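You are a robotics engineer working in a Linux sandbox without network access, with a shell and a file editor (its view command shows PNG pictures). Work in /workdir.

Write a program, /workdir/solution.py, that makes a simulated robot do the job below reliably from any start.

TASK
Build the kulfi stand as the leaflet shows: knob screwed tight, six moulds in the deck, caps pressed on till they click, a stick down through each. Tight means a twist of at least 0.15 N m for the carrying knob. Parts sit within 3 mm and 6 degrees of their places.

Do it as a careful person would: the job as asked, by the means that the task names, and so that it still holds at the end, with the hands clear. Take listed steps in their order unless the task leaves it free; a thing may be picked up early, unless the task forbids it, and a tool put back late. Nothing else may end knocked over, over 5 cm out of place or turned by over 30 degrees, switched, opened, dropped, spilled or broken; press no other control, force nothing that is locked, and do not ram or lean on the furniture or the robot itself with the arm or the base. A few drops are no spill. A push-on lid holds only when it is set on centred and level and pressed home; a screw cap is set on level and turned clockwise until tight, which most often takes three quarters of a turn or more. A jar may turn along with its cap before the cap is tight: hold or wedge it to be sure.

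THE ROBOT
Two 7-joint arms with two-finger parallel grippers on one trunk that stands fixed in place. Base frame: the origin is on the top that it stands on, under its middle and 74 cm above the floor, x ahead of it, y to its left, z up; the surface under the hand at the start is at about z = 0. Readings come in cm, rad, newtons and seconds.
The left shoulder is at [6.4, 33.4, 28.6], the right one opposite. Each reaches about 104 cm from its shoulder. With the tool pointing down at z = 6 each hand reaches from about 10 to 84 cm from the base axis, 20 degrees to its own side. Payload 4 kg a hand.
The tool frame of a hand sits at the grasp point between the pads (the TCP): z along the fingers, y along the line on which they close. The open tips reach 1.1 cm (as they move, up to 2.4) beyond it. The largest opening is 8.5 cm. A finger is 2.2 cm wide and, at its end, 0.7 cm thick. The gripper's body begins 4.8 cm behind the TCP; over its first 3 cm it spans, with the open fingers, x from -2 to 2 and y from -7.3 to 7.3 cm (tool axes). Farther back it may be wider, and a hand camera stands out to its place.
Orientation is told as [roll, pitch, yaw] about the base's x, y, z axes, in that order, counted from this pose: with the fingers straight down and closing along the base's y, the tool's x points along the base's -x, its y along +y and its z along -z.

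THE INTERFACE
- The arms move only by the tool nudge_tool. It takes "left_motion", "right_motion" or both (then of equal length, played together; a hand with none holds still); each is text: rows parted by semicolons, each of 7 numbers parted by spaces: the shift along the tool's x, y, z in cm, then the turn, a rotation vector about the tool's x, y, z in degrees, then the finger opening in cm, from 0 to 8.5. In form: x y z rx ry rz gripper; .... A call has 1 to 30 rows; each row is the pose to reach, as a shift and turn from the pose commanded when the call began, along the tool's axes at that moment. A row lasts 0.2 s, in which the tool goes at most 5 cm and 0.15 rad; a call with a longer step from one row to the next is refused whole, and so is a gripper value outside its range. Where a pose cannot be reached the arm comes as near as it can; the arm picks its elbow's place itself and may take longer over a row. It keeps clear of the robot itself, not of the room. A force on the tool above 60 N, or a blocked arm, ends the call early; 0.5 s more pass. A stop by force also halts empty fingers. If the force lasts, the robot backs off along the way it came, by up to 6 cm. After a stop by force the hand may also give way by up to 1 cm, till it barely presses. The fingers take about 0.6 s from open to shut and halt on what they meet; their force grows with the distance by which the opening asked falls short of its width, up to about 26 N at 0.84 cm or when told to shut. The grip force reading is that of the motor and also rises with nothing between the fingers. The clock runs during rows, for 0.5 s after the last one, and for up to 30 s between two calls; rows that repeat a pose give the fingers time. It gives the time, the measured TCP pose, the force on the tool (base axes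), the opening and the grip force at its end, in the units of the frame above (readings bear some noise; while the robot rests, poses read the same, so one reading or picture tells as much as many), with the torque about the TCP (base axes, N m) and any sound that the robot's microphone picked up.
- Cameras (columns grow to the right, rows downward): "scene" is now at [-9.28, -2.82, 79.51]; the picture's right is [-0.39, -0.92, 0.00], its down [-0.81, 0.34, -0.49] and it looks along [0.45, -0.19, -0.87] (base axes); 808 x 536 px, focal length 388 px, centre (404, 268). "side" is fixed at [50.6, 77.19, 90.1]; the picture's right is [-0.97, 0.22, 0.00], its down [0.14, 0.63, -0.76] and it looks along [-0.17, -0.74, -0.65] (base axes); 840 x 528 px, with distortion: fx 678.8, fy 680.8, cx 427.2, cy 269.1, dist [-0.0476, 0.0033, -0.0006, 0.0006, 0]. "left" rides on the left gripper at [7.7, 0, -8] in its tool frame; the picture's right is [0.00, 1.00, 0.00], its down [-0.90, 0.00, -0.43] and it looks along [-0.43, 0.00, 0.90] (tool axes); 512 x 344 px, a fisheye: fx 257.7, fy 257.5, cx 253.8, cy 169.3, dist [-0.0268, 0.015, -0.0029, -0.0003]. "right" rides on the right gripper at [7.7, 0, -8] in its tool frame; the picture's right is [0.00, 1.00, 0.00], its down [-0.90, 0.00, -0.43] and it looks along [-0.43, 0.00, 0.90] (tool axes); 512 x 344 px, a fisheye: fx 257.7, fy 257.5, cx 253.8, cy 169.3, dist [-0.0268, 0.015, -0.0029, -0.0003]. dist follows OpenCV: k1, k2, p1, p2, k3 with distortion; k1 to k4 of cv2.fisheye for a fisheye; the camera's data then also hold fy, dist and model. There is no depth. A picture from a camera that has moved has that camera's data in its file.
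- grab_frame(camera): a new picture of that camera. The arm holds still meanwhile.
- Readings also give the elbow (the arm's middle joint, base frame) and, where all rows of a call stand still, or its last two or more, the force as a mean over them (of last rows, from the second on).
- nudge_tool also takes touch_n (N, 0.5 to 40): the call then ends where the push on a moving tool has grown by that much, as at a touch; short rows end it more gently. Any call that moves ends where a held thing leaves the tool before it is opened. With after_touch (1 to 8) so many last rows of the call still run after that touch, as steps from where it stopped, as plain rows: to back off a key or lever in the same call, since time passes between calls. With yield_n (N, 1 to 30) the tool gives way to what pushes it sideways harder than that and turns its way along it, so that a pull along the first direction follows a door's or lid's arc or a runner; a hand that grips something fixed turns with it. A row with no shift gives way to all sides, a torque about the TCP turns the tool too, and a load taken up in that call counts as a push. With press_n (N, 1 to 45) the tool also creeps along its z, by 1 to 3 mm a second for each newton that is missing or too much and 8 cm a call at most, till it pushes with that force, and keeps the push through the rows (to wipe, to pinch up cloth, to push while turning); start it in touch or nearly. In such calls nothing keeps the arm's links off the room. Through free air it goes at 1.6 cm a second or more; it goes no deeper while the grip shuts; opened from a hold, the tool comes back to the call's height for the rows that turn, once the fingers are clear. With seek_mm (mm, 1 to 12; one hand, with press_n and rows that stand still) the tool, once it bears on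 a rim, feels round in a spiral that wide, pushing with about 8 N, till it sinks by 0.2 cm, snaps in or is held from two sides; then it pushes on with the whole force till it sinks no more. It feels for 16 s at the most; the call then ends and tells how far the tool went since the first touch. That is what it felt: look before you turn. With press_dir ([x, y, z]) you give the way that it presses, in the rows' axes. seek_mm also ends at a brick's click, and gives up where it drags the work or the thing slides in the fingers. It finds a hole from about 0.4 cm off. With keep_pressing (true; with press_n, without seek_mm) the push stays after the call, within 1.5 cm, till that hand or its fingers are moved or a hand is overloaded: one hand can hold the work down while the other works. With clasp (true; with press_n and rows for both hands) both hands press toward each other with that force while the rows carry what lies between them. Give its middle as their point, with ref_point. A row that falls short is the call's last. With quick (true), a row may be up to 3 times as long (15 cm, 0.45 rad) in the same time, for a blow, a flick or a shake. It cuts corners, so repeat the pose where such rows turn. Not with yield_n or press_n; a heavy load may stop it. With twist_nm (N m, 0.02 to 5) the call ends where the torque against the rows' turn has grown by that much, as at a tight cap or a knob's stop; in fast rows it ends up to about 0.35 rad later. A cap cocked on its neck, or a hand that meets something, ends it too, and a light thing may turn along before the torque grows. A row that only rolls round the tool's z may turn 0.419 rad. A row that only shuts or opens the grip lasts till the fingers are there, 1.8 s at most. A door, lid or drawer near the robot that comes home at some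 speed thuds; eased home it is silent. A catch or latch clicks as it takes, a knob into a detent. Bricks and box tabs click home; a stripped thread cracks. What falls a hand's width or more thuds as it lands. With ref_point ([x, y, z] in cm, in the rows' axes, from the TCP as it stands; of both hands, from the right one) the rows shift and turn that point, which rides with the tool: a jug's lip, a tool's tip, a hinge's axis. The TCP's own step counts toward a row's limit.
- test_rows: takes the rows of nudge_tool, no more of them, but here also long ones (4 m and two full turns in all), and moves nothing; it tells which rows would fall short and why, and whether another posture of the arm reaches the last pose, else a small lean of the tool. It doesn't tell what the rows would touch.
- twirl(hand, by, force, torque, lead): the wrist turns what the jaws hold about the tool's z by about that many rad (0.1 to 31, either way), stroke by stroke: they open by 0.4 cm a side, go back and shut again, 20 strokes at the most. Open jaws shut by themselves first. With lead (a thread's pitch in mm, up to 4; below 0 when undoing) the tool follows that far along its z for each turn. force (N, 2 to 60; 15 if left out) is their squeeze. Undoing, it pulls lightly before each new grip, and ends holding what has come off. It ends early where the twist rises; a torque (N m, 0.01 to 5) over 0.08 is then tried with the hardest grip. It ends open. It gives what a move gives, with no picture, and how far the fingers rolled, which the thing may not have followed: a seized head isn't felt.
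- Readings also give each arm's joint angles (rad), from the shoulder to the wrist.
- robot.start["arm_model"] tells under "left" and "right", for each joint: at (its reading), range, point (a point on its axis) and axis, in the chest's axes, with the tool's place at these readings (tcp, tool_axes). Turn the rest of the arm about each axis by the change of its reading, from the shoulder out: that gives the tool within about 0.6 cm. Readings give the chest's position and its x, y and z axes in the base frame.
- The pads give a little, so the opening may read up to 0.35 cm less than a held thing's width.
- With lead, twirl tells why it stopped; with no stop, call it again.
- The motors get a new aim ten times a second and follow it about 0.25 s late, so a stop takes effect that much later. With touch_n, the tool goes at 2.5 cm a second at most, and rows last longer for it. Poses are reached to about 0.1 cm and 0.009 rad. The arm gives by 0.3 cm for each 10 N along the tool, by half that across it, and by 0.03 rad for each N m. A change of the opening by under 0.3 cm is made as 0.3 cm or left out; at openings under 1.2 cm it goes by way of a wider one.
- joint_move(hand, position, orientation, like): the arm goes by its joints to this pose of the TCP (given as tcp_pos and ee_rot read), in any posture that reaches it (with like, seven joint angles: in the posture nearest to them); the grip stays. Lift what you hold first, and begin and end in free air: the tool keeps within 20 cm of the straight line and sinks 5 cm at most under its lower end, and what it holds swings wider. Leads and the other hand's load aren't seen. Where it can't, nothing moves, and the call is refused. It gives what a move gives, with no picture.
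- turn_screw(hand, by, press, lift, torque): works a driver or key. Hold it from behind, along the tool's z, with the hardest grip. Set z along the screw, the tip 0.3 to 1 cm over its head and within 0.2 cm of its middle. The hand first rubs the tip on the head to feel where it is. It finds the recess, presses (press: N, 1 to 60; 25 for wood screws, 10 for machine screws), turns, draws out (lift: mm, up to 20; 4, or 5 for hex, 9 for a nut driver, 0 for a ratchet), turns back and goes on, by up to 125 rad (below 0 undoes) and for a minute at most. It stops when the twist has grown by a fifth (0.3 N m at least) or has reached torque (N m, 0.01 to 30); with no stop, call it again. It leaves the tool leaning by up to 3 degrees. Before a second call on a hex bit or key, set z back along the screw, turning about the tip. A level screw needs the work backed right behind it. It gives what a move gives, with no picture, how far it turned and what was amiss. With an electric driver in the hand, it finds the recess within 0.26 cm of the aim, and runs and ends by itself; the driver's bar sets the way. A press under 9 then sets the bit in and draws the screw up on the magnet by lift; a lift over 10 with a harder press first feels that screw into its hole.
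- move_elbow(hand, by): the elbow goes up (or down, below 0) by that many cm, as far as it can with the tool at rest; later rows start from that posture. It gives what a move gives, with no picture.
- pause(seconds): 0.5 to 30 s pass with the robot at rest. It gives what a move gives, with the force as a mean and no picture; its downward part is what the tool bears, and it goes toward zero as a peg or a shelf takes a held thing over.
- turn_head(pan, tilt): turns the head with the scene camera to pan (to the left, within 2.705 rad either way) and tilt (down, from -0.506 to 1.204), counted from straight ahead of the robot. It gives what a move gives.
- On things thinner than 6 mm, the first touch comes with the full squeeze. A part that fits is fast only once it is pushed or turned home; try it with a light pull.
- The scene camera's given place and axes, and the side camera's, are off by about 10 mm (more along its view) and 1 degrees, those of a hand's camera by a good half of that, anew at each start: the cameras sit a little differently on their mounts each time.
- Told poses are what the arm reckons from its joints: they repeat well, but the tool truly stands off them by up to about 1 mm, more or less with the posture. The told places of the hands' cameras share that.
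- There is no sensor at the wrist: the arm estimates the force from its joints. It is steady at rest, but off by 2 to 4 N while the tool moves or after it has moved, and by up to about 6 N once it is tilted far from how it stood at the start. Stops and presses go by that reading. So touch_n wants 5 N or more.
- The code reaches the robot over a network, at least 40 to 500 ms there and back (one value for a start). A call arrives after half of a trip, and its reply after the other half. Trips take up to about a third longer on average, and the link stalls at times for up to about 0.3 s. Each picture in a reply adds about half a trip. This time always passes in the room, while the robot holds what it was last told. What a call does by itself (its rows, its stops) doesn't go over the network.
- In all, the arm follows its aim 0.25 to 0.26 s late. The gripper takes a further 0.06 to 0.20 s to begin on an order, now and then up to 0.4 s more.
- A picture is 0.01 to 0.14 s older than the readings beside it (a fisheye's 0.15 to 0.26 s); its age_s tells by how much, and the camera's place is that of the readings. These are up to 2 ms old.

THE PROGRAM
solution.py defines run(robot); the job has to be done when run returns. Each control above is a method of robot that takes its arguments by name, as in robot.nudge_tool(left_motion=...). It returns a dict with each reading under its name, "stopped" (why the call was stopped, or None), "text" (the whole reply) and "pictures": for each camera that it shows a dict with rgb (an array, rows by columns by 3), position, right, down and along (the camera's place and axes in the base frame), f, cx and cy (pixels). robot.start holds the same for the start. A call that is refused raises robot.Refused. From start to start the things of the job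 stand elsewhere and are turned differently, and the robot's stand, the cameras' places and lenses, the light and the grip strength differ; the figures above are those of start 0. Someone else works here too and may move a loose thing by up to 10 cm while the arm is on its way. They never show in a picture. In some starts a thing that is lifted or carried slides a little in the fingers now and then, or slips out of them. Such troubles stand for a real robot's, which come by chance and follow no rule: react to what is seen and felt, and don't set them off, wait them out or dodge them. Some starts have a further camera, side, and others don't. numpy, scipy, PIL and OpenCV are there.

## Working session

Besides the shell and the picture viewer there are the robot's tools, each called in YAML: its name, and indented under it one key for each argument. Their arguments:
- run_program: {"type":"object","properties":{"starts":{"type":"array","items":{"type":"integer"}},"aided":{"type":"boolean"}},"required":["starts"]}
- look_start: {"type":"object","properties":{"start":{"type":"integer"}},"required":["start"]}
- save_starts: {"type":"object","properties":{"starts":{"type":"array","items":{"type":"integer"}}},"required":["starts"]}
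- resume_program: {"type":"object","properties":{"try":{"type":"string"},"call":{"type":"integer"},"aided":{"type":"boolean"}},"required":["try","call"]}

Start 0 reads:
time: 0.0
left_tcp_pos: [45.45, -6.95, 37.29]
left_ee_rot: [0.0, 0.0, 0.0]
left_force: [0.0, 0.0, 0.0]
left_moment: [0.0, 0.0, 0.0]
left_width: 8.51
left_grasp_force: 0.0
left_joint angles: [0.815, 0.642, 0.068, 0.735, -0.042, 1.765, 2.374]
left_elbow: [23.71, 14.99, 62.21]
right_tcp_pos: [39.06, -48.7, 31.56]
right_ee_rot: [0.0, 0.0, 0.0]
right_force: [0.0, 0.0, 0.0]
right_moment: [0.0, 0.0, 0.0]
right_width: 8.51
right_grasp_force: 0.0
right_joint angles: [0.134, 0.159, 0.689, 1.689, -0.103, 1.33, -2.569]
right_elbow: [13.09, -32.7, 70.08]
chest position: [0.02, 0.0, 28.58]
chest axes: [[1.0, 0.0, 0.0], [0.0, 1.0, 0.0], [0.0, 0.0, 1.0]]
head pan, tilt: [-0.398, 1.065]
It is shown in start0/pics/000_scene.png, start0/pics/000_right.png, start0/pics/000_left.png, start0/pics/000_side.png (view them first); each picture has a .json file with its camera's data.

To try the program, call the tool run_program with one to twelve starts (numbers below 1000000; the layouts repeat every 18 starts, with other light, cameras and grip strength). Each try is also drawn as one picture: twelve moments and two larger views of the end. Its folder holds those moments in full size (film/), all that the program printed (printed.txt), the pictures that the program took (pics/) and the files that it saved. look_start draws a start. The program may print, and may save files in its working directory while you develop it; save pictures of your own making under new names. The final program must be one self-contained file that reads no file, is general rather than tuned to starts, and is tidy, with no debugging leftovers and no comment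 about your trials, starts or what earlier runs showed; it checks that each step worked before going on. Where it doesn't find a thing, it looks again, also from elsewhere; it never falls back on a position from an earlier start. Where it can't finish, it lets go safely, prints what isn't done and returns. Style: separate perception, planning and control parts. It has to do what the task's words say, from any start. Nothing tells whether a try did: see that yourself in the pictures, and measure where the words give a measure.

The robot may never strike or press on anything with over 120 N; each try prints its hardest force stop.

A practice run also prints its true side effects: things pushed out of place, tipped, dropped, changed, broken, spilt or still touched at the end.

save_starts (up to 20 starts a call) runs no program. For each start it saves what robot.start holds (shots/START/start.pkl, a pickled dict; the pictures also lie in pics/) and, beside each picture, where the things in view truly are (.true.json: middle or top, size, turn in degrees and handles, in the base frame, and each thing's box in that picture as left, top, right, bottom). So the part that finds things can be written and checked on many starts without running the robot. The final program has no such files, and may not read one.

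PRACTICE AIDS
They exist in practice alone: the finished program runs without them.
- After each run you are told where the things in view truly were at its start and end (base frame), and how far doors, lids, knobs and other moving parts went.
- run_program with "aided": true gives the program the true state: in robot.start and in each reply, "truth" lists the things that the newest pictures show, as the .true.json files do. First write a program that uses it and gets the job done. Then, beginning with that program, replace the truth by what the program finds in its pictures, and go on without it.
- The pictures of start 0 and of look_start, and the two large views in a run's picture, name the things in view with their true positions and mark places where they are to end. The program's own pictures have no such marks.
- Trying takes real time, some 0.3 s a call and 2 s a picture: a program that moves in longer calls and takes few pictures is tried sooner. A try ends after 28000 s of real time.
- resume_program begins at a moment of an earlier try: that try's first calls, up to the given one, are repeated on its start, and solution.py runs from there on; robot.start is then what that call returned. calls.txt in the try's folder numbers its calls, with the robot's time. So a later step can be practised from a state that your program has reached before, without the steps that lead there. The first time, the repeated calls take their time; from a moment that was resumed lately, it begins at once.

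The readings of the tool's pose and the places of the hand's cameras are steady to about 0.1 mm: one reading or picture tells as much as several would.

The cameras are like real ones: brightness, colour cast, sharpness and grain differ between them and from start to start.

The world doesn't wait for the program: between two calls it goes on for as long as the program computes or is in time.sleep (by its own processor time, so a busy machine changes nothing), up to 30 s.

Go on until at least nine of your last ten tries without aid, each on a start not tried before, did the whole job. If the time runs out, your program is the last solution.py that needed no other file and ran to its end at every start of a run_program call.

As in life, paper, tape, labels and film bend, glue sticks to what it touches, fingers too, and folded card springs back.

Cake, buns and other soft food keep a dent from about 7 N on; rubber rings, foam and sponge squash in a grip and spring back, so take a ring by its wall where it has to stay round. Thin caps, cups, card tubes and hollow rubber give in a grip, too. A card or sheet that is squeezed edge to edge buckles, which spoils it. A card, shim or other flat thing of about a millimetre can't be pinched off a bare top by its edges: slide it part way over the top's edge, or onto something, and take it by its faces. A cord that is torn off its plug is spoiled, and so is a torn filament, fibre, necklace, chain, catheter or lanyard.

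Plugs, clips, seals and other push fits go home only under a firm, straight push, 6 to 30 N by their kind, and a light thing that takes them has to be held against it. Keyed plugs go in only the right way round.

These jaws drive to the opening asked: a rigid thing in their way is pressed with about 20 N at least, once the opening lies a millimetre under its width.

```bash
cd /workdir; ls -laR . | head -50; cat start0/pics/*.json; nproc; free -g; python3 -V; python3 -c "import cv2, numpy, scipy; print(cv2.__version__, numpy.__version__, scipy.__version__)"
```

```text
.:
total 16
drwxr-xr-x  4 agent agent 4096 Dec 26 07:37 .
drwxr-xr-x 22 root  root  4096 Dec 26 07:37 ..
drwxr-xr-x  2 agent agent 4096 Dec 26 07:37 pics
drwxr-xr-x  3 agent agent 4096 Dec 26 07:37 start0

./pics:
total 8
drwxr-xr-x 2 agent agent 4096 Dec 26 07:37 .
drwxr-xr-x 4 agent agent 4096 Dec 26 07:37 ..

./start0:
total 12
drwxr-xr-x 3 agent agent 4096 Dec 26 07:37 .
drwxr-xr-x 4 agent agent 4096 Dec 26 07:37 ..
drwxr-xr-x 2 agent agent 4096 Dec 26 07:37 pics

./start0/pics:
total 1812
drwxr-xr-x 2 agent agent   4096 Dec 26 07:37 .
drwxr-xr-x 3 agent agent   4096 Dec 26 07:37 ..
-rw-r--r-- 1 agent agent    271 Jan  1  1970 000_left.json
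-rw-r--r-- 1 agent agent 230026 Jan  1  1970 000_left.png
-rw-r--r-- 1 agent agent    271 Jan  1  1970 000_right.json
-rw-r--r-- 1 agent agent 283241 Jan  1  1970 000_right.png
-rw-r--r-- 1 agent agent    196 Jan  1  1970 000_scene.json
-rw-r--r-- 1 agent agent 703107 Jan  1  1970 000_scene.png
-rw-r--r-- 1 agent agent    271 Jan  1  1970 000_side.json
-rw-r--r-- 1 agent agent 606042 Jan  1  1970 000_side.png
{"position": [37.79, -6.95, 45.29], "right": [0.0002, 1.0, -0.0001], "down": [0.9026, -0.0002, 0.4305], "along": [0.4305, -0.0002, -0.9026], "f": 257.7, "cx": 253.8, "cy": 169.3, "fy": 257.5, "dist": [-0.0268, 0.015, -0.0029, -0.0003], "model": "fisheye", "age_s": 0.213}{"position": [31.4, -48.72, 39.49], "right": [-0.0015, 1.0, -0.0008], "down": [0.9029, 0.0016, 0.4298], "along": [0.4298, -0.0001, -0.9029], "f": 257.7, "cx": 253.8, "cy": 169.3, "fy": 257.5, "dist": [-0.0268, 0.015, -0.0029, -0.0003], "model": "fisheye", "age_s": 0.218}{"position": [-9.28, -2.82, 79.51], "right": [-0.3879, -0.9217, 0.0], "down": [-0.8058, 0.3392, -0.4854], "along": [0.4474, -0.1883, -0.8743], "f": 388.3, "cx": 404.0, "cy": 268.0, "age_s": 0.037}{"position": [50.6, 77.19, 90.1], "right": [-0.9746, 0.2238, 0.0], "down": [0.145, 0.6313, -0.7619], "along": [-0.1705, -0.7426, -0.6477], "f": 678.8, "cx": 427.2, "cy": 269.1, "fy": 680.8, "dist": [-0.0476, 0.0033, -0.0006, 0.0006, 0], "model": "radial", "age_s": 0.033}2
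               total        used        free      shared  buff/cache   available
Mem:               3           0           3           0           0           3
Swap:              0           0           0
Python 3.13.15
4.12.0 2.3.5 1.16.1
```

View /workdir/start0/pics/000_scene.png

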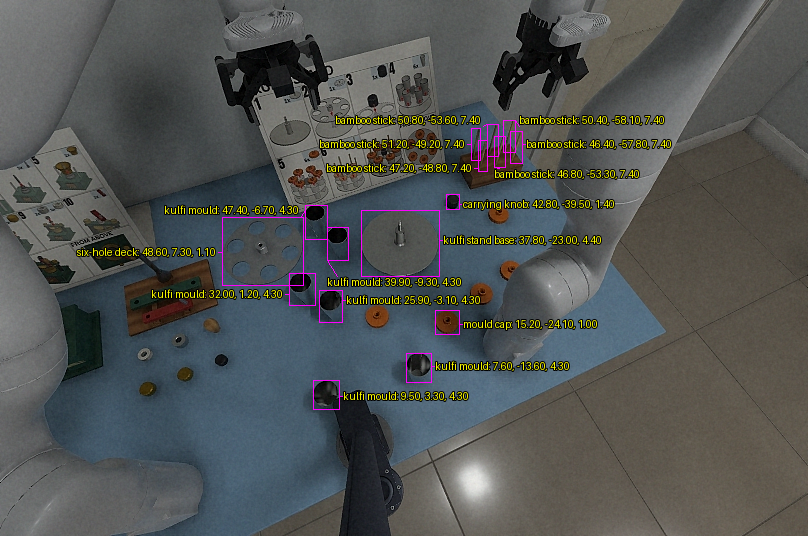

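View /workdir/start0/pics/000_right.png

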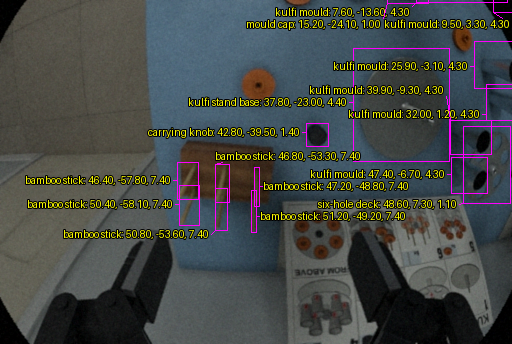

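View /workdir/start0/pics/000_left.png

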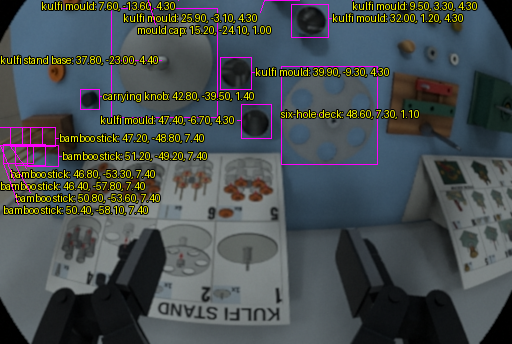

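View /workdir/start0/pics/000_side.png

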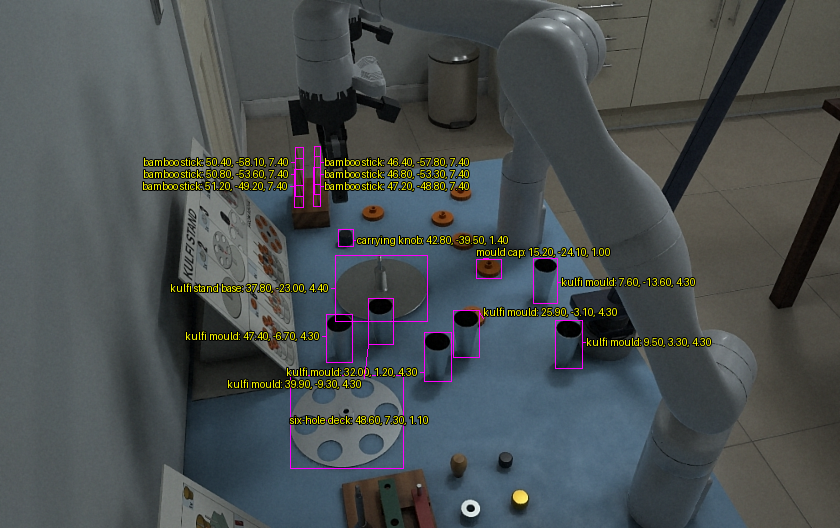

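save_starts:
  starts: [0,1,2,3,4,5,6,7,8,9,10,11,12,13,14,15,16,17]

```text
shots/0: start.pkl, pics/000_scene.true.json, pics/000_right.true.json, pics/000_left.true.json, pics/000_side.true.json
shots/1: start.pkl, pics/000_scene.true.json, pics/000_right.true.json, pics/000_left.true.json, pics/000_side.true.json
shots/2: start.pkl, pics/000_scene.true.json, pics/000_right.true.json, pics/000_left.true.json, pics/000_side.true.json
shots/3: start.pkl, pics/000_scene.true.json, pics/000_right.true.json, pics/000_left.true.json, pics/000_side.true.json
shots/4: start.pkl, pics/000_scene.true.json, pics/000_right.true.json, pics/000_left.true.json, pics/000_side.true.json
shots/5: start.pkl, pics/000_scene.true.json, pics/000_right.true.json, pics/000_left.true.json, pics/000_side.true.json
shots/6: start.pkl, pics/000_scene.true.json, pics/000_right.true.json, pics/000_left.true.json, pics/000_side.true.json
shots/7: start.pkl, pics/000_scene.true.json, pics/000_right.true.json, pics/000_left.true.json, pics/000_side.true.json
shots/8: start.pkl, pics/000_scene.true.json, pics/000_right.true.json, pics/000_left.true.json, pics/000_side.true.json
shots/9: start.pkl, pics/000_scene.true.json, pics/000_right.true.json, pics/000_left.true.json, pics/000_side.true.json
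shots/10: start.pkl, pics/000_scene.true.json, pics/000_right.true.json, pics/000_left.true.json, pics/000_side.true.json
shots/11: start.pkl, pics/000_scene.true.json, pics/000_right.true.json, pics/000_left.true.json, pics/000_side.true.json
shots/12: start.pkl, pics/000_scene.true.json, pics/000_right.true.json, pics/000_left.true.json, pics/000_side.true.json
shots/13: start.pkl, pics/000_scene.true.json, pics/000_right.true.json, pics/000_left.true.json, pics/000_side.true.json
shots/14: start.pkl, pics/000_scene.true.json, pics/000_right.true.json, pics/000_left.true.json, pics/000_side.true.json
shots/15: start.pkl, pics/000_scene.true.json, pics/000_right.true.json, pics/000_left.true.json, pics/000_side.true.json
shots/16: start.pkl, pics/000_scene.true.json, pics/000_right.true.json, pics/000_left.true.json, pics/000_side.true.json
shots/17: start.pkl, pics/000_scene.true.json, pics/000_right.true.json, pics/000_left.true.json, pics/000_side.true.json
```

```bash
cd /workdir; ls -R shots/0 shots/1; cat shots/0/pics/000_scene.true.json; echo; python3 -c "
import pickle
d=pickle.load(open('shots/0/start.pkl','rb'))
for k,v in d.items():
    if k=='pictures':
        for c,p in v.items(): print(c,{a:(b if a!='rgb' else b.shape) for a,b in p.items()})
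    else: print(k,repr(v))
"
```

```text
shots/0:
pics
start.pkl

shots/0/pics:
000_left.json
000_left.png
000_left.true.json
000_right.json
000_right.png
000_right.true.json
000_scene.json
000_scene.png
000_scene.true.json
000_side.json
000_side.png
000_side.true.json

shots/1:
pics
start.pkl

shots/1/pics:
000_left.json
000_left.png
000_left.true.json
000_right.json
000_right.png
000_right.true.json
000_scene.json
000_scene.png
000_scene.true.json
000_side.json
000_side.png
000_side.true.json
{"time_s": 0.0, "things": [{"name": "kulfi stand base", "centre": [37.8, -23.0, 4.4], "size": [18.4, 18.4, 8.8], "yaw": -90.0, "tilt": 0, "foot_top_z": [0.0, 8.8], "box": [361, 210, 439, 276]}, {"name": "six-hole deck", "centre": [48.6, 7.3, 1.1], "size": [18.4, 18.4, 2.2], "yaw": -91.0, "tilt": 0, "foot_top_z": [0.0, 2.2], "box": [222, 217, 303, 285]}, {"name": "kulfi mould", "centre": [7.6, -13.6, 4.3], "size": [4.4, 4.4, 8.5], "yaw": -83.0, "tilt": 0, "foot_top_z": [0.0, 8.5], "box": [406, 353, 431, 382]}, {"name": "bamboo stick", "centre": [47.2, -48.8, 7.4], "size": [0.6, 0.6, 13.5], "yaw": 85.0, "tilt": 0, "foot_top_z": [0.6, 14.1], "box": [478, 140, 487, 171]}, {"name": "kulfi mould", "centre": [47.4, -6.7, 4.3], "size": [4.4, 4.4, 8.5], "yaw": -73.0, "tilt": 0, "foot_top_z": [0.0, 8.5], "box": [305, 205, 327, 239]}, {"name": "bamboo stick", "centre": [46.8, -53.3, 7.4], "size": [0.6, 0.6, 13.5], "yaw": 85.0, "tilt": 0, "foot_top_z": [0.6, 14.1], "box": [494, 136, 505, 167]}, {"name": "kulfi mould", "centre": [9.5, 3.3, 4.3], "size": [4.4, 4.4, 8.5], "yaw": 13.0, "tilt": 0, "foot_top_z": [0.0, 8.5], "box": [313, 380, 339, 409]}, {"name": "bamboo stick", "centre": [46.4, -57.8, 7.4], "size": [0.6, 0.6, 13.5], "yaw": 85.0, "tilt": 0, "foot_top_z": [0.6, 14.1], "box": [510, 131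, 522, 163]}, {"name": "kulfi mould", "centre": [32.0, 1.2, 4.3], "size": [4.4, 4.4, 8.5], "yaw": -90.0, "tilt": 0, "foot_top_z": [0.0, 8.5], "box": [289, 273, 315, 305]}, {"name": "bamboo stick", "centre": [51.2, -49.2, 7.4], "size": [0.6, 0.6, 13.5], "yaw": 85.0, "tilt": 0, "foot_top_z": [0.6, 14.1], "box": [471, 128, 480, 160]}, {"name": "kulfi mould", "centre": [39.9, -9.3, 4.3], "size": [4.4, 4.4, 8.5], "yaw": 159.0, "tilt": 0, "foot_top_z": [0.0, 8.5], "box": [327, 227, 348, 260]}, {"name": "bamboo stick", "centre": [50.8, -53.6, 7.4], "size": [0.6, 0.6, 13.5], "yaw": 85.0, "tilt": 0, "foot_top_z": [0.6, 14.1], "box": [487, 124, 498, 156]}, {"name": "kulfi mould", "centre": [25.9, -3.1, 4.3], "size": [4.4, 4.4, 8.5], "yaw": -86.0, "tilt": 0, "foot_top_z": [0.0, 8.5], "box": [319, 290, 342, 322]}, {"name": "bamboo stick", "centre": [50.4, -58.1, 7.4], "size": [0.6, 0.6, 13.5], "yaw": 85.0, "tilt": 0, "foot_top_z": [0.6, 14.1], "box": [503, 120, 515, 152]}, {"name": "carrying knob", "centre": [42.8, -39.5, 1.4], "size": [3.0, 3.0, 2.8], "yaw": -77.0, "tilt": 0, "foot_top_z": [0.0, 2.8], "box": [446, 194, 459, 209]}, {"name": "mould cap", "centre": [15.2, -24.1, 1.0], "size": [5.0, 5.0, 2.0], "yaw": 163.0, "tilt": 0, "foot_top_z": [0.0, 2.0], "box": [435, 310, 459, 334]}]}
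stopped None
text 'time: 0.0\nleft_tcp_pos: [45.45, -6.95, 37.29]\nleft_ee_rot: [0.0, 0.0, 0.0]\nleft_force: [0.0, 0.0, 0.0]\nleft_moment: [0.0, 0.0, 0.0]\nleft_width: 8.51\nleft_grasp_force: 0.0\nleft_joint angles: [0.815, 0.642, 0.068, 0.735, -0.042, 1.765, 2.374]\nleft_elbow: [23.71, 14.99, 62.21]\nright_tcp_pos: [39.06, -48.7, 31.56]\nright_ee_rot: [0.0, 0.0, 0.0]\nright_force: [0.0, 0.0, 0.0]\nright_moment: [0.0, 0.0, 0.0]\nright_width: 8.51\nright_grasp_force: 0.0\nright_joint angles: [0.134, 0.159, 0.689, 1.689, -0.103, 1.33, -2.569]\nright_elbow: [13.09, -32.7, 70.08]\nchest position: [0.02, 0.0, 28.58]\nchest axes: [[1.0, 0.0, 0.0], [0.0, 1.0, 0.0], [0.0, 0.0, 1.0]]\nhead pan, tilt: [-0.398, 1.065]'
time 0.0
left_tcp_pos [45.45, -6.95, 37.29]
left_ee_rot [0.0, 0.0, 0.0]
left_force [0.0, 0.0, 0.0]
left_moment [0.0, 0.0, 0.0]
left_width 8.51
left_grasp_force 0.0
left_joint angles [0.815, 0.642, 0.068, 0.735, -0.042, 1.765, 2.374]
left_elbow [23.71, 14.99, 62.21]
right_tcp_pos [39.06, -48.7, 31.56]
right_ee_rot [0.0, 0.0, 0.0]
right_force [0.0, 0.0, 0.0]
right_moment [0.0, 0.0, 0.0]
right_width 8.51
right_grasp_force 0.0
right_joint angles [0.134, 0.159, 0.689, 1.689, -0.103, 1.33, -2.569]
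right_elbow [13.09, -32.7, 70.08]
chest position [0.02, 0.0, 28.58]
chest axes [[1.0, 0.0, 0.0], [0.0, 1.0, 0.0], [0.0, 0.0, 1.0]]
head pan, tilt [-0.398, 1.065]
scene {'position': array([-9.28, -2.82, 79.51]), 'right': array([-0.3879, -0.9217,  0.    ]), 'down': array([-0.8058,  0.3392, -0.4854]), 'along': array([ 0.4474, -0.1883, -0.8743]), 'f': 388.3, 'cx': 404.0, 'cy': 268.0, 'age_s': 0.037, 'rgb': (536, 808, 3)}
right {'position': array([ 31.4 , -48.72,  39.49]), 'right': array([-1.5e-03,  1.0e+00, -8.0e-04]), 'down': array([0.9029, 0.0016, 0.4298]), 'along': array([ 4.298e-01, -1.000e-04, -9.029e-01]), 'f': 257.7, 'cx': 253.8, 'cy': 169.3, 'fy': 257.5, 'dist': array([-0.0268,  0.015 , -0.0029, -0.0003]), 'model': 'fisheye', 'age_s': 0.218, 'rgb': (344, 512, 3)}
left {'position': array([37.79, -6.95, 45.29]), 'right': array([ 2.e-04,  1.e+00, -1.e-04]), 'down': array([ 9.026e-01, -2.000e-04,  4.305e-01]), 'along': array([ 4.305e-01, -2.000e-04, -9.026e-01]), 'f': 257.7, 'cx': 253.8, 'cy': 169.3, 'fy': 257.5, 'dist': array([-0.0268,  0.015 , -0.0029, -0.0003]), 'model': 'fisheye', 'age_s': 0.213, 'rgb': (344, 512, 3)}
side {'position': array([50.6 , 77.19, 90.1 ]), 'right': array([-0.9746,  0.2238,  0.    ]), 'down': array([ 0.145 ,  0.6313, -0.7619]), 'along': array([-0.1705, -0.7426, -0.6477]), 'f': 678.8, 'cx': 427.2, 'cy': 269.1, 'fy': 680.8, 'dist': array([-0.0476,  0.0033, -0.0006,  0.0006,  0.    ]), 'model': 'radial', 'age_s': 0.033, 'rgb': (528, 840, 3)}
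arm_model {'left': {'at': [0.81455, 0.64298, 0.06772, 0.73548, -0.04119, 1.76418, 2.37365], 'range': [[-3.05433, 3.05433], [-2.19911, 2.19911], [-3.05433, 3.05433], [0.03491, 2.53073], [-3.05433, 3.05433], [-2.04204, 2.04204], [-3.05433, 3.05433]], 'point': [[6.0, 33.0, -12.83], [6.39, 33.37, 0.0], [15.51, 24.63, 16.84], [23.73, 14.99, 33.65], [38.0, 0.31, 37.63], [45.46, -6.92, 39.66], [45.45, -6.93, 22.92]], 'axis': [[0.0, 0.0, -1.0], [0.7275, 0.6861, 0.0], [0.4114, -0.4362, 0.8003], [0.6886, 0.724, 0.0406], [0.7057, -0.682, 0.1921], [0.6949, 0.7191, 0.0002], [0.0001, 0.0002, -1.0]], 'slides': [False, False, False, False, False, False, False], 'tcp': [45.45, -6.93, 8.71], 'tool_axes': [[-1.0, 0.0004, -0.0001], [0.0004, 1.0, 0.0002], [0.0001, 0.0002, -1.0]]}, 'right': {'at': [0.13509, 0.15848, 0.68888, 1.68983, -0.10297, 1.33064, -2.5686], 'range': [[-3.05433, 3.05433], [-2.19911, 2.19911], [-3.05433, 3.05433], [0.03491, 2.53073], [-3.05433, 3.05433], [-2.04204, 2.04204], [-3.05433, 3.05433]], 'point': [[6.0, -33.0, -12.83], [6.07, -33.53, 0.0], [9.45, -33.72, 20.78], [13.07, -32.73, 41.49], [30.42, -43.15, 36.46], [39.07, -48.71, 33.94], [39.08, -48.7, 17.19]], 'axis': [[0.0, 0.0, 1.0], [-0.1347, 0.9909, 0.0], [-0.1564, -0.0213, -0.9875], [0.518, 0.8495, -0.1003], [-0.8165, 0.526, 0.2382], [0.5415, 0.8407, -0.0004], [0.0005, 0.0002, 1.0]], 'slides': [False, False, False, False, False, False, False], 'tcp': [39.07, -48.7, 2.99], 'tool_axes': [[-1.0, -0.0008, 0.0005], [-0.0008, 1.0, -0.0002], [-0.0005, -0.0002, -1.0]]}}
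```

```bash
cd /workdir; cat > show.py <<'E'
import json,glob,pickle
for s in range(18):
    d=pickle.load(open(f'shots/{s}/start.pkl','rb'))
    T={}
    for f in glob.glob(f'shots/{s}/pics/*.true.json'):
        for t in json.load(open(f))['things']:
            T[(t['name'],tuple(t['centre']))]=t
    print('==',s,list(d['pictures']),d['left_tcp_pos'],d['right_tcp_pos'],d['head pan, tilt'],d['chest position'],d['arm_model']['left']['point'][0],d['arm_model']['right']['point'][0])
    names=sorted(set(k[0] for k in T))
    for n in names:
        ts=[t for k,t in T.items() if k[0]==n]
        print('  ',n,set(tuple(t['size']) for t in ts),[(*t['centre'][:2],t['yaw']) if n!='kulfi mould' and n!='bamboo stick' else tuple(t['centre'][:2]) for t in ts], set(tuple(t['foot_top_z']) for t in ts), set(t['tilt'] for t in ts))
E
python3 show.py
```

```text
== 0 ['scene', 'right', 'left', 'side'] [45.45, -6.95, 37.29] [39.06, -48.7, 31.56] [-0.398, 1.065] [0.02, 0.0, 28.58] [6.0, 33.0, -12.83] [6.0, -33.0, -12.83]
   bamboo stick {(0.6, 0.6, 13.5)} [(47.2, -48.8), (46.8, -53.3), (46.4, -57.8), (51.2, -49.2), (50.8, -53.6), (50.4, -58.1)] {(0.6, 14.1)} {0}
   carrying knob {(3.0, 3.0, 2.8)} [(42.8, -39.5, -77.0)] {(0.0, 2.8)} {0}
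   kulfi mould {(4.4, 4.4, 8.5)} [(7.6, -13.6), (47.4, -6.7), (9.5, 3.3), (32.0, 1.2), (39.9, -9.3), (25.9, -3.1)] {(0.0, 8.5)} {0}
   kulfi stand base {(18.4, 18.4, 8.8)} [(37.8, -23.0, -90.0)] {(0.0, 8.8)} {0}
   mould cap {(5.0, 5.0, 2.0)} [(15.2, -24.1, 163.0)] {(0.0, 2.0)} {0}
   six-hole deck {(18.4, 18.4, 2.2)} [(48.6, 7.3, -91.0)] {(0.0, 2.2)} {0}
== 1 ['scene', 'right', 'left', 'side'] [45.65, -5.56, 37.32] [40.64, -59.55, 30.31] [-0.393, 1.164] [0.01, 0.0, 28.58] [6.0, 33.0, -12.83] [6.0, -33.0, -12.83]
   bamboo stick {(0.6, 0.6, 13.5)} [(39.4, -38.8), (39.8, -43.2), (40.2, -47.7), (43.3, -38.4), (43.8, -42.8), (44.2, -47.3)] {(0.6, 14.1)} {0}
   carrying knob {(3.0, 3.0, 2.8)} [(12.4, -42.6, 106.0)] {(0.0, 2.8)} {0}
   kulfi mould {(4.4, 4.4, 8.5)} [(9.7, -12.1), (48.5, -12.6), (29.6, 5.4), (27.8, -4.0), (28.5, -36.4), (10.9, -1.9)] {(0.0, 8.5)} {0}
   kulfi stand base {(18.4, 18.4, 8.8)} [(34.9, -19.8, -89.0)] {(0.0, 8.8)} {0}
   mould cap {(5.0, 5.0, 2.0)} [(50.9, -31.3, 93.0)] {(0.0, 2.0)} {0}
   six-hole deck {(18.4, 18.4, 2.2)} [(45.3, 6.9, -91.0)] {(0.0, 2.2)} {0}
== 2 ['scene', 'right', 'left', 'side'] [49.29, 30.79, 29.68] [44.42, -11.92, 27.5] [0.243, 1.026] [0.01, 0.01, 28.58] [6.0, 33.0, -12.83] [6.0, -33.0, -12.83]
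   bamboo stick {(0.6, 0.6, 13.5)} [(42.4, -17.7), (42.6, -22.2), (42.8, -26.7), (46.4, -17.5), (46.6, -22.0), (46.8, -26.5)] {(0.6, 14.1)} {0}
   carrying knob {(3.0, 3.0, 2.8)} [(31.1, -12.4, 66.0)] {(0.0, 2.8)} {0}
   kulfi mould {(4.4, 4.4, 8.5)} [(13.8, 8.1), (10.1, 22.1), (24.0, 38.3), (36.3, 18.6), (27.1, 7.6), (25.5, 14.7)] {(0.0, 8.5)} {0}
   kulfi stand base {(18.4, 18.4, 8.8)} [(42.0, 0.9, -1.0)] {(0.0, 8.8)} {0}
   mould cap {(5.0, 5.0, 2.0)} [(25.7, -29.0, 113.0)] {(0.0, 2.0)} {0}
   six-hole deck {(18.4, 18.4, 2.2)} [(41.6, 33.4, 94.0)] {(0.0, 2.2)} {0}
== 3 ['scene', 'right', 'left', 'side'] [45.68, -4.97, 37.33] [44.8, -43.77, 35.18] [-0.183, 1.136] [0.01, 0.0, 28.58] [6.0, 33.0, -12.83] [6.0, -33.0, -12.83]
   bamboo stick {(0.6, 0.6, 13.5)} [(44.8, -32.9), (44.1, -37.4), (43.5, -41.8), (48.7, -33.5), (48.1, -37.9), (47.5, -42.4)] {(0.6, 14.1)} {0}
   carrying knob {(3.0, 3.0, 2.8)} [(49.6, -2.6, -16.0)] {(0.0, 2.8)} {0}
   kulfi mould {(4.4, 4.4, 8.5)} [(24.6, 21.0), (11.5, -4.5), (3.5, 8.1), (21.5, 0.6), (23.0, 7.5), (42.6, -1.9)] {(0.0, 8.5)} {0}
   kulfi stand base {(18.4, 18.4, 8.8)} [(37.4, -17.7, -88.0)] {(0.0, 8.8)} {0}
   mould cap {(5.0, 5.0, 2.0)} [(18.4, -34.3, -34.0)] {(0.0, 2.0)} {0}
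   six-hole deck {(18.4, 18.4, 2.2)} [(45.3, 12.2, -91.0)] {(0.0, 2.2)} {0}
== 4 ['scene', 'right', 'left', 'side'] [45.54, -6.45, 37.39] [36.93, -55.7, 34.17] [-0.337, 1.073] [0.0, 0.0, 28.58] [6.0, 33.0, -12.83] [6.0, -33.0, -12.83]
   bamboo stick {(0.6, 0.6, 13.5)} [(43.3, -45.6), (43.5, -50.1), (43.6, -54.6), (47.3, -45.5), (47.5, -50.0), (47.6, -54.5)] {(0.6, 14.1)} {0}
   carrying knob {(3.0, 3.0, 2.8)} [(25.8, -32.6, 5.0)] {(0.0, 2.8)} {0}
   kulfi mould {(4.4, 4.4, 8.5)} [(26.1, -17.3), (26.4, -26.3), (16.5, -13.7), (26.4, 7.9), (26.1, -5.1), (10.9, 0.0)] {(0.0, 8.5)} {0}
   kulfi stand base {(18.4, 18.4, 8.8)} [(41.7, -30.2, 166.0)] {(0.0, 8.8)} {0}
   mould cap {(5.0, 5.0, 2.0)} [(27.0, -50.9, -116.0)] {(0.0, 2.0)} {0}
   six-hole deck {(18.4, 18.4, 2.2)} [(47.7, 1.3, -92.0)] {(0.0, 2.2)} {0}
== 5 ['scene', 'right', 'left', 'side'] [45.55, -6.17, 37.37] [43.45, -61.52, 26.98] [-0.784, 1.031] [-0.02, 0.01, 28.57] [6.0, 33.0, -12.83] [6.0, -33.0, -12.83]
   bamboo stick {(0.6, 0.6, 13.5)} [(42.9, -57.5), (42.4, -62.0), (42.0, -66.4), (46.9, -57.9), (46.4, -62.4), (45.9, -66.8)] {(0.6, 14.1)} {0}
   carrying knob {(3.0, 3.0, 2.8)} [(51.5, -75.8, -154.0)] {(0.0, 2.8)} {0}
   kulfi mould {(4.4, 4.4, 8.5)} [(34.9, -23.0), (15.2, -6.4), (24.8, -24.8), (29.2, -9.0), (21.5, -34.4), (12.6, -20.7)] {(0.0, 8.5)} {0}
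   kulfi stand base {(18.4, 18.4, 8.8)} [(39.5, -41.4, 173.0)] {(0.0, 8.8)} {0}
   mould cap {(5.0, 5.0, 2.0)} [(24.6, -75.2, 0.0)] {(0.0, 2.0)} {0}
   six-hole deck {(18.4, 18.4, 2.2)} [(45.5, -7.4, -93.0)] {(0.0, 2.2)} {0}
== 6 ['scene', 'right', 'left', 'side'] [45.13, 8.88, 26.3] [46.44, -28.17, 34.73] [-0.164, 1.094] [0.0, 0.0, 28.59] [6.0, 33.0, -12.83] [6.0, -33.0, -12.83]
   bamboo stick {(0.6, 0.6, 13.5)} [(35.9, -27.4), (36.5, -31.9), (37.2, -36.3), (39.8, -26.8), (40.5, -31.3), (41.1, -35.7)] {(0.6, 14.1)} {0}
   carrying knob {(3.0, 3.0, 2.8)} [(44.8, 9.4, -82.0)] {(0.0, 2.8)} {0}
   kulfi mould {(4.4, 4.4, 8.5)} [(11.9, -0.5), (13.9, 20.3), (17.2, 13.0), (20.6, 0.0), (36.9, 9.5), (25.0, 19.6)] {(0.0, 8.5)} {0}
   kulfi stand base {(18.4, 18.4, 8.8)} [(35.6, -6.0, -88.0)] {(0.0, 8.8)} {0}
   mould cap {(5.0, 5.0, 2.0)} [(11.0, -9.4, 70.0)] {(0.0, 2.0)} {0}
   six-hole deck {(18.4, 18.4, 2.2)} [(43.1, 27.2, -93.0)] {(0.0, 2.2)} {0}
== 7 ['scene', 'right', 'left', 'side'] [54.1, -5.16, 28.7] [42.44, -45.52, 33.24] [-0.321, 1.141] [-0.01, 0.0, 28.56] [6.0, 33.0, -12.83] [6.0, -33.0, -12.83]
   bamboo stick {(0.6, 0.6, 13.5)} [(41.9, -48.8), (42.1, -53.3), (42.3, -57.8), (45.9, -48.6), (46.1, -53.1), (46.3, -57.6)] {(0.6, 14.1)} {0}
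   carrying knob {(3.0, 3.0, 2.8)} [(51.8, -44.0, 125.0)] {(0.0, 2.8)} {0}
   kulfi mould {(4.4, 4.4, 8.5)} [(23.7, 5.4), (18.3, -10.4), (28.0, -7.9), (39.7, -12.6), (49.1, -13.2), (25.9, -19.5)] {(0.0, 8.5)} {0}
   kulfi stand base {(18.4, 18.4, 8.8)} [(40.9, -30.0, -97.0)] {(0.0, 8.8)} {0}
   mould cap {(5.0, 5.0, 2.0)} [(27.5, -63.9, -107.0)] {(0.0, 2.0)} {0}
   six-hole deck {(18.4, 18.4, 2.2)} [(48.4, 1.8, -90.0)] {(0.0, 2.2)} {0}
== 8 ['scene', 'right', 'left', 'side'] [45.97, -0.65, 37.31] [42.19, -57.35, 26.7] [-0.534, 1.019] [-0.01, -0.0, 28.57] [6.0, 33.0, -12.83] [6.0, -33.0, -12.83]
   bamboo stick {(0.6, 0.6, 13.5)} [(43.3, -49.4), (43.6, -53.9), (44.0, -58.4), (47.3, -49.1), (47.6, -53.6), (48.0, -58.0)] {(0.6, 14.1)} {0}
   carrying knob {(3.0, 3.0, 2.8)} [(55.8, -59.3, 154.0)] {(0.0, 2.8)} {0}
   kulfi mould {(4.4, 4.4, 8.5)} [(18.1, -18.2), (31.2, -12.6), (1.2, -12.7), (14.8, -36.5), (38.9, -12.3), (24.4, -0.3)] {(0.0, 8.5)} {0}
   kulfi stand base {(18.4, 18.4, 8.8)} [(36.8, -29.0, -91.0)] {(0.0, 8.8)} {0}
   mould cap {(5.0, 5.0, 2.0)} [(27.5, -46.9, 0.0)] {(0.0, 2.0)} {0}
   six-hole deck {(18.4, 18.4, 2.2)} [(42.7, 2.4, -97.0)] {(0.0, 2.2)} {0}
== 9 ['scene', 'right', 'left', 'side'] [45.78, 4.37, 37.27] [44.48, -40.64, 33.98] [-0.169, 1.101] [-0.0, 0.01, 28.58] [6.0, 33.0, -12.83] [6.0, -33.0, -12.83]
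   bamboo stick {(0.6, 0.6, 13.5)} [(34.7, -32.4), (35.4, -36.8), (36.2, -41.3), (38.6, -31.7), (39.4, -36.1), (40.2, -40.6)] {(0.6, 14.1)} {0}
   carrying knob {(3.0, 3.0, 2.8)} [(46.4, -27.8, 0.0)] {(0.0, 2.8)} {0}
   kulfi mould {(4.4, 4.4, 8.5)} [(33.6, 9.8), (40.8, 6.4), (29.7, 21.7), (18.5, -7.0), (14.5, 6.0), (22.5, 10.3)] {(0.0, 8.5)} {0}
   kulfi stand base {(18.4, 18.4, 8.8)} [(39.5, -9.2, -86.0)] {(0.0, 8.8)} {0}
   mould cap {(5.0, 5.0, 2.0)} [(15.2, -44.3, 49.0)] {(0.0, 2.0)} {0}
   six-hole deck {(18.4, 18.4, 2.2)} [(49.5, 23.2, -89.0)] {(0.0, 2.2)} {0}
== 10 ['scene', 'right', 'left', 'side'] [45.84, -3.68, 37.23] [41.86, -62.55, 29.99] [-0.716, 0.962] [0.01, -0.01, 28.58] [6.0, 33.0, -12.83] [6.0, -33.0, -12.83]
   bamboo stick {(0.6, 0.6, 13.5)} [(42.8, -70.5), (42.8, -75.0), (42.8, -79.5), (46.8, -70.5), (46.8, -75.0), (46.8, -79.5)] {(0.6, 14.1)} {0}
   carrying knob {(3.0, 3.0, 2.8)} [(46.9, -35.8, -15.0)] {(0.0, 2.8)} {0}
   kulfi mould {(4.4, 4.4, 8.5)} [(13.7, -20.9), (34.9, -33.0), (28.4, -13.4), (23.8, -28.7), (16.8, -7.5), (23.8, -42.8)] {(0.0, 8.5)} {0}
   kulfi stand base {(18.4, 18.4, 8.8)} [(39.7, -54.1, -170.0)] {(0.0, 8.8)} {0}
   mould cap {(5.0, 5.0, 2.0)} [(26.4, -75.7, 133.0)] {(0.0, 2.0)} {0}
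   six-hole deck {(18.4, 18.4, 2.2)} [(48.4, -17.3, -97.0)] {(0.0, 2.2)} {0}
== 11 ['scene', 'right', 'left', 'side'] [45.61, -5.84, 37.27] [46.48, -59.14, 26.37] [-0.309, 1.105] [-0.0, 0.01, 28.58] [6.0, 33.0, -12.83] [6.0, -33.0, -12.83]
   bamboo stick {(0.6, 0.6, 13.5)} [(44.2, -37.1), (44.9, -41.5), (45.6, -46.0), (48.1, -36.5), (48.8, -40.9), (49.5, -45.4)] {(0.6, 14.1)} {0}
   carrying knob {(3.0, 3.0, 2.8)} [(13.4, -40.1, -160.0)] {(0.0, 2.8)} {0}
   kulfi mould {(4.4, 4.4, 8.5)} [(25.1, -24.6), (29.5, 4.2), (8.2, 18.5), (26.1, -34.8), (40.0, -3.5), (23.8, -7.0)] {(0.0, 8.5)} {0}
   kulfi stand base {(18.4, 18.4, 8.8)} [(40.3, -20.8, -87.0)] {(0.0, 8.8)} {0}
   mould cap {(5.0, 5.0, 2.0)} [(25.4, -16.1, 175.0)] {(0.0, 2.0)} {0}
   six-hole deck {(18.4, 18.4, 2.2)} [(51.4, 13.1, -94.0)] {(0.0, 2.2)} {0}
== 12 ['scene', 'right', 'left', 'side'] [36.96, -6.99, 37.3] [39.83, -56.58, 31.78] [-0.616, 0.934] [0.0, -0.01, 28.58] [6.0, 33.0, -12.83] [6.0, -33.0, -12.83]
   bamboo stick {(0.6, 0.6, 13.5)} [(45.1, -56.9), (44.4, -61.3), (43.6, -65.8), (49.0, -57.5), (48.3, -62.0), (47.6, -66.4)] {(0.6, 14.1)} {0}
   carrying knob {(3.0, 3.0, 2.8)} [(36.3, -63.1, -103.0)] {(0.0, 2.8)} {0}
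   kulfi mould {(4.4, 4.4, 8.5)} [(20.0, -31.8), (24.5, -19.6), (31.1, -9.9), (11.4, -21.5), (37.6, -24.6), (22.8, -9.2)] {(0.0, 8.5)} {0}
   kulfi stand base {(18.4, 18.4, 8.8)} [(37.8, -38.0, -90.0)] {(0.0, 8.8)} {0}
   mould cap {(5.0, 5.0, 2.0)} [(18.7, -75.0, -50.0)] {(0.0, 2.0)} {0}
   six-hole deck {(18.4, 18.4, 2.2)} [(52.5, -7.5, -88.0)] {(0.0, 2.2)} {0}
== 13 ['scene', 'right', 'left', 'side'] [45.9, -3.0, 37.38] [17.3, -66.08, 30.94] [-0.548, 1.012] [0.0, -0.02, 28.57] [6.0, 33.0, -12.83] [6.0, -33.0, -12.83]
   bamboo stick {(0.6, 0.6, 13.5)} [(46.9, -58.9), (47.2, -63.4), (47.5, -67.9), (50.9, -58.6), (51.2, -63.1), (51.5, -67.6)] {(0.6, 14.1)} {0}
   carrying knob {(3.0, 3.0, 2.8)} [(12.0, -42.4, -128.0)] {(0.0, 2.8)} {0}
   kulfi mould {(4.4, 4.4, 8.5)} [(19.4, -29.3), (29.7, -14.7), (12.4, -8.8), (22.6, -35.9), (43.5, -22.6), (30.7, -24.0)] {(0.0, 8.5)} {0}
   kulfi stand base {(18.4, 18.4, 8.8)} [(37.8, -38.0, -90.0)] {(0.0, 8.8)} {0}
   mould cap {(5.0, 5.0, 2.0)} [(39.9, -62.1, 71.0)] {(0.0, 2.0)} {0}
   six-hole deck {(18.4, 18.4, 2.2)} [(47.8, -8.2, -93.0)] {(0.0, 2.2)} {0}
== 14 ['scene', 'right', 'left', 'side'] [45.66, -5.35, 37.29] [42.91, -45.67, 36.06] [-0.517, 1.045] [-0.0, -0.01, 28.59] [6.0, 33.0, -12.83] [6.0, -33.0, -12.83]
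   bamboo stick {(0.6, 0.6, 13.5)} [(38.3, -40.5), (37.2, -44.8), (36.1, -49.2), (42.2, -41.4), (41.1, -45.8), (40.0, -50.2)] {(0.6, 14.1)} {0}
   carrying knob {(3.0, 3.0, 2.8)} [(49.4, -47.6, -13.0)] {(0.0, 2.8)} {0}
   kulfi mould {(4.4, 4.4, 8.5)} [(17.5, -13.6), (13.6, -24.4), (26.2, -34.1), (24.0, 0.9), (21.3, -25.9), (15.4, 7.6)] {(0.0, 8.5)} {0}
   kulfi stand base {(18.4, 18.4, 8.8)} [(41.0, -25.0, -82.0)] {(0.0, 8.8)} {0}
   mould cap {(5.0, 5.0, 2.0)} [(16.1, -38.1, -115.0)] {(0.0, 2.0)} {0}
   six-hole deck {(18.4, 18.4, 2.2)} [(43.0, 0.1, -62.0)] {(0.0, 2.2)} {0}
== 15 ['scene', 'right', 'left', 'side'] [45.97, 0.87, 36.81] [42.34, -51.24, 32.14] [-0.164, 1.11] [-0.0, -0.0, 28.57] [6.0, 33.0, -12.83] [6.0, -33.0, -12.83]
   bamboo stick {(0.6, 0.6, 13.5)} [(40.9, -40.5), (40.1, -44.9), (39.3, -49.3), (44.8, -41.2), (44.0, -45.6), (43.3, -50.0)] {(0.6, 14.1)} {0}
   carrying knob {(3.0, 3.0, 2.8)} [(55.3, -46.3, 162.0)] {(0.0, 2.8)} {0}
   kulfi mould {(4.4, 4.4, 8.5)} [(21.3, -14.2), (20.0, -3.5), (9.6, 7.2), (30.6, 5.3), (32.7, 18.0), (11.6, 16.5)] {(0.0, 8.5)} {0}
   kulfi stand base {(18.4, 18.4, 8.8)} [(37.8, -18.0, -90.0)] {(0.0, 8.8)} {0}
   mould cap {(5.0, 5.0, 2.0)} [(16.5, -34.8, -80.0)] {(0.0, 2.0)} {0}
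   six-hole deck {(18.4, 18.4, 2.2)} [(46.8, 11.5, -90.0)] {(0.0, 2.2)} {0}
== 16 ['scene', 'right', 'left', 'side'] [45.37, -7.59, 37.47] [41.37, -47.16, 34.88] [-0.421, 1.065] [0.01, -0.01, 28.56] [6.0, 33.0, -12.83] [6.0, -33.0, -12.83]
   bamboo stick {(0.6, 0.6, 13.5)} [(42.6, -35.9), (43.4, -40.3), (44.1, -44.8), (46.6, -35.2), (47.3, -39.7), (48.1, -44.1)] {(0.6, 14.1)} {0}
   carrying knob {(3.0, 3.0, 2.8)} [(21.2, -27.1, 75.0)] {(0.0, 2.8)} {0}
   kulfi mould {(4.4, 4.4, 8.5)} [(31.5, 4.5), (19.2, -10.8), (13.7, 3.1), (13.5, -20.8), (23.9, 0.7), (27.7, 18.6)] {(0.0, 8.5)} {0}
   kulfi stand base {(18.4, 18.4, 8.8)} [(41.2, -14.3, 95.0)] {(0.0, 8.8)} {0}
   mould cap {(5.0, 5.0, 2.0)} [(31.7, -30.3, 144.0)] {(0.0, 2.0)} {0}
   six-hole deck {(18.4, 18.4, 2.2)} [(48.5, 12.2, -92.0)] {(0.0, 2.2)} {0}
== 17 ['scene', 'right', 'left', 'side'] [42.31, 18.06, 35.2] [42.99, -16.31, 28.21] [0.113, 1.201] [-0.02, -0.0, 28.59] [6.0, 33.0, -12.83] [6.0, -33.0, -12.83]
   bamboo stick {(0.6, 0.6, 13.5)} [(42.5, -16.2), (42.3, -20.7), (42.1, -25.2), (46.5, -16.4), (46.3, -20.8), (46.1, -25.3)] {(0.6, 14.1)} {0}
   carrying knob {(3.0, 3.0, 2.8)} [(28.3, -23.4, -95.0)] {(0.0, 2.8)} {0}
   kulfi mould {(4.4, 4.4, 8.5)} [(28.9, 16.9), (29.3, 24.9), (16.9, 39.2), (8.9, 12.6), (8.6, 23.4), (22.9, 0.4)] {(0.0, 8.5)} {0}
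   kulfi stand base {(18.4, 18.4, 8.8)} [(41.5, 0.1, 12.0)] {(0.0, 8.8)} {0}
   mould cap {(5.0, 5.0, 2.0)} [(11.2, -4.7, 163.0)] {(0.0, 2.0)} {0}
   six-hole deck {(18.4, 18.4, 2.2)} [(50.3, 32.6, -95.0)] {(0.0, 2.2)} {0}
```

```bash
cd /workdir; mkdir -p v; python3 -c "
import cv2,numpy as np
for g in range(3):
    ims=[cv2.imread(f'shots/{s}/pics/000_scene.png') for s in range(g*6,g*6+6)]
    print([i.shape for i in ims])
    ims=[cv2.resize(i,(808,536)) for i in ims]
    cv2.imwrite(f'v/scenes{g}.png',np.vstack([np.hstack(ims[i:i+2]) for i in (0,2,4)]))
"
```

```text
[(536, 808, 3), (536, 808, 3), (536, 808, 3), (536, 808, 3), (536, 808, 3), (536, 808, 3)]
[(536, 808, 3), (536, 808, 3), (536, 808, 3), (536, 808, 3), (536, 808, 3), (536, 808, 3)]
[(536, 808, 3), (536, 808, 3), (536, 808, 3), (536, 808, 3), (536, 808, 3), (536, 808, 3)]
```

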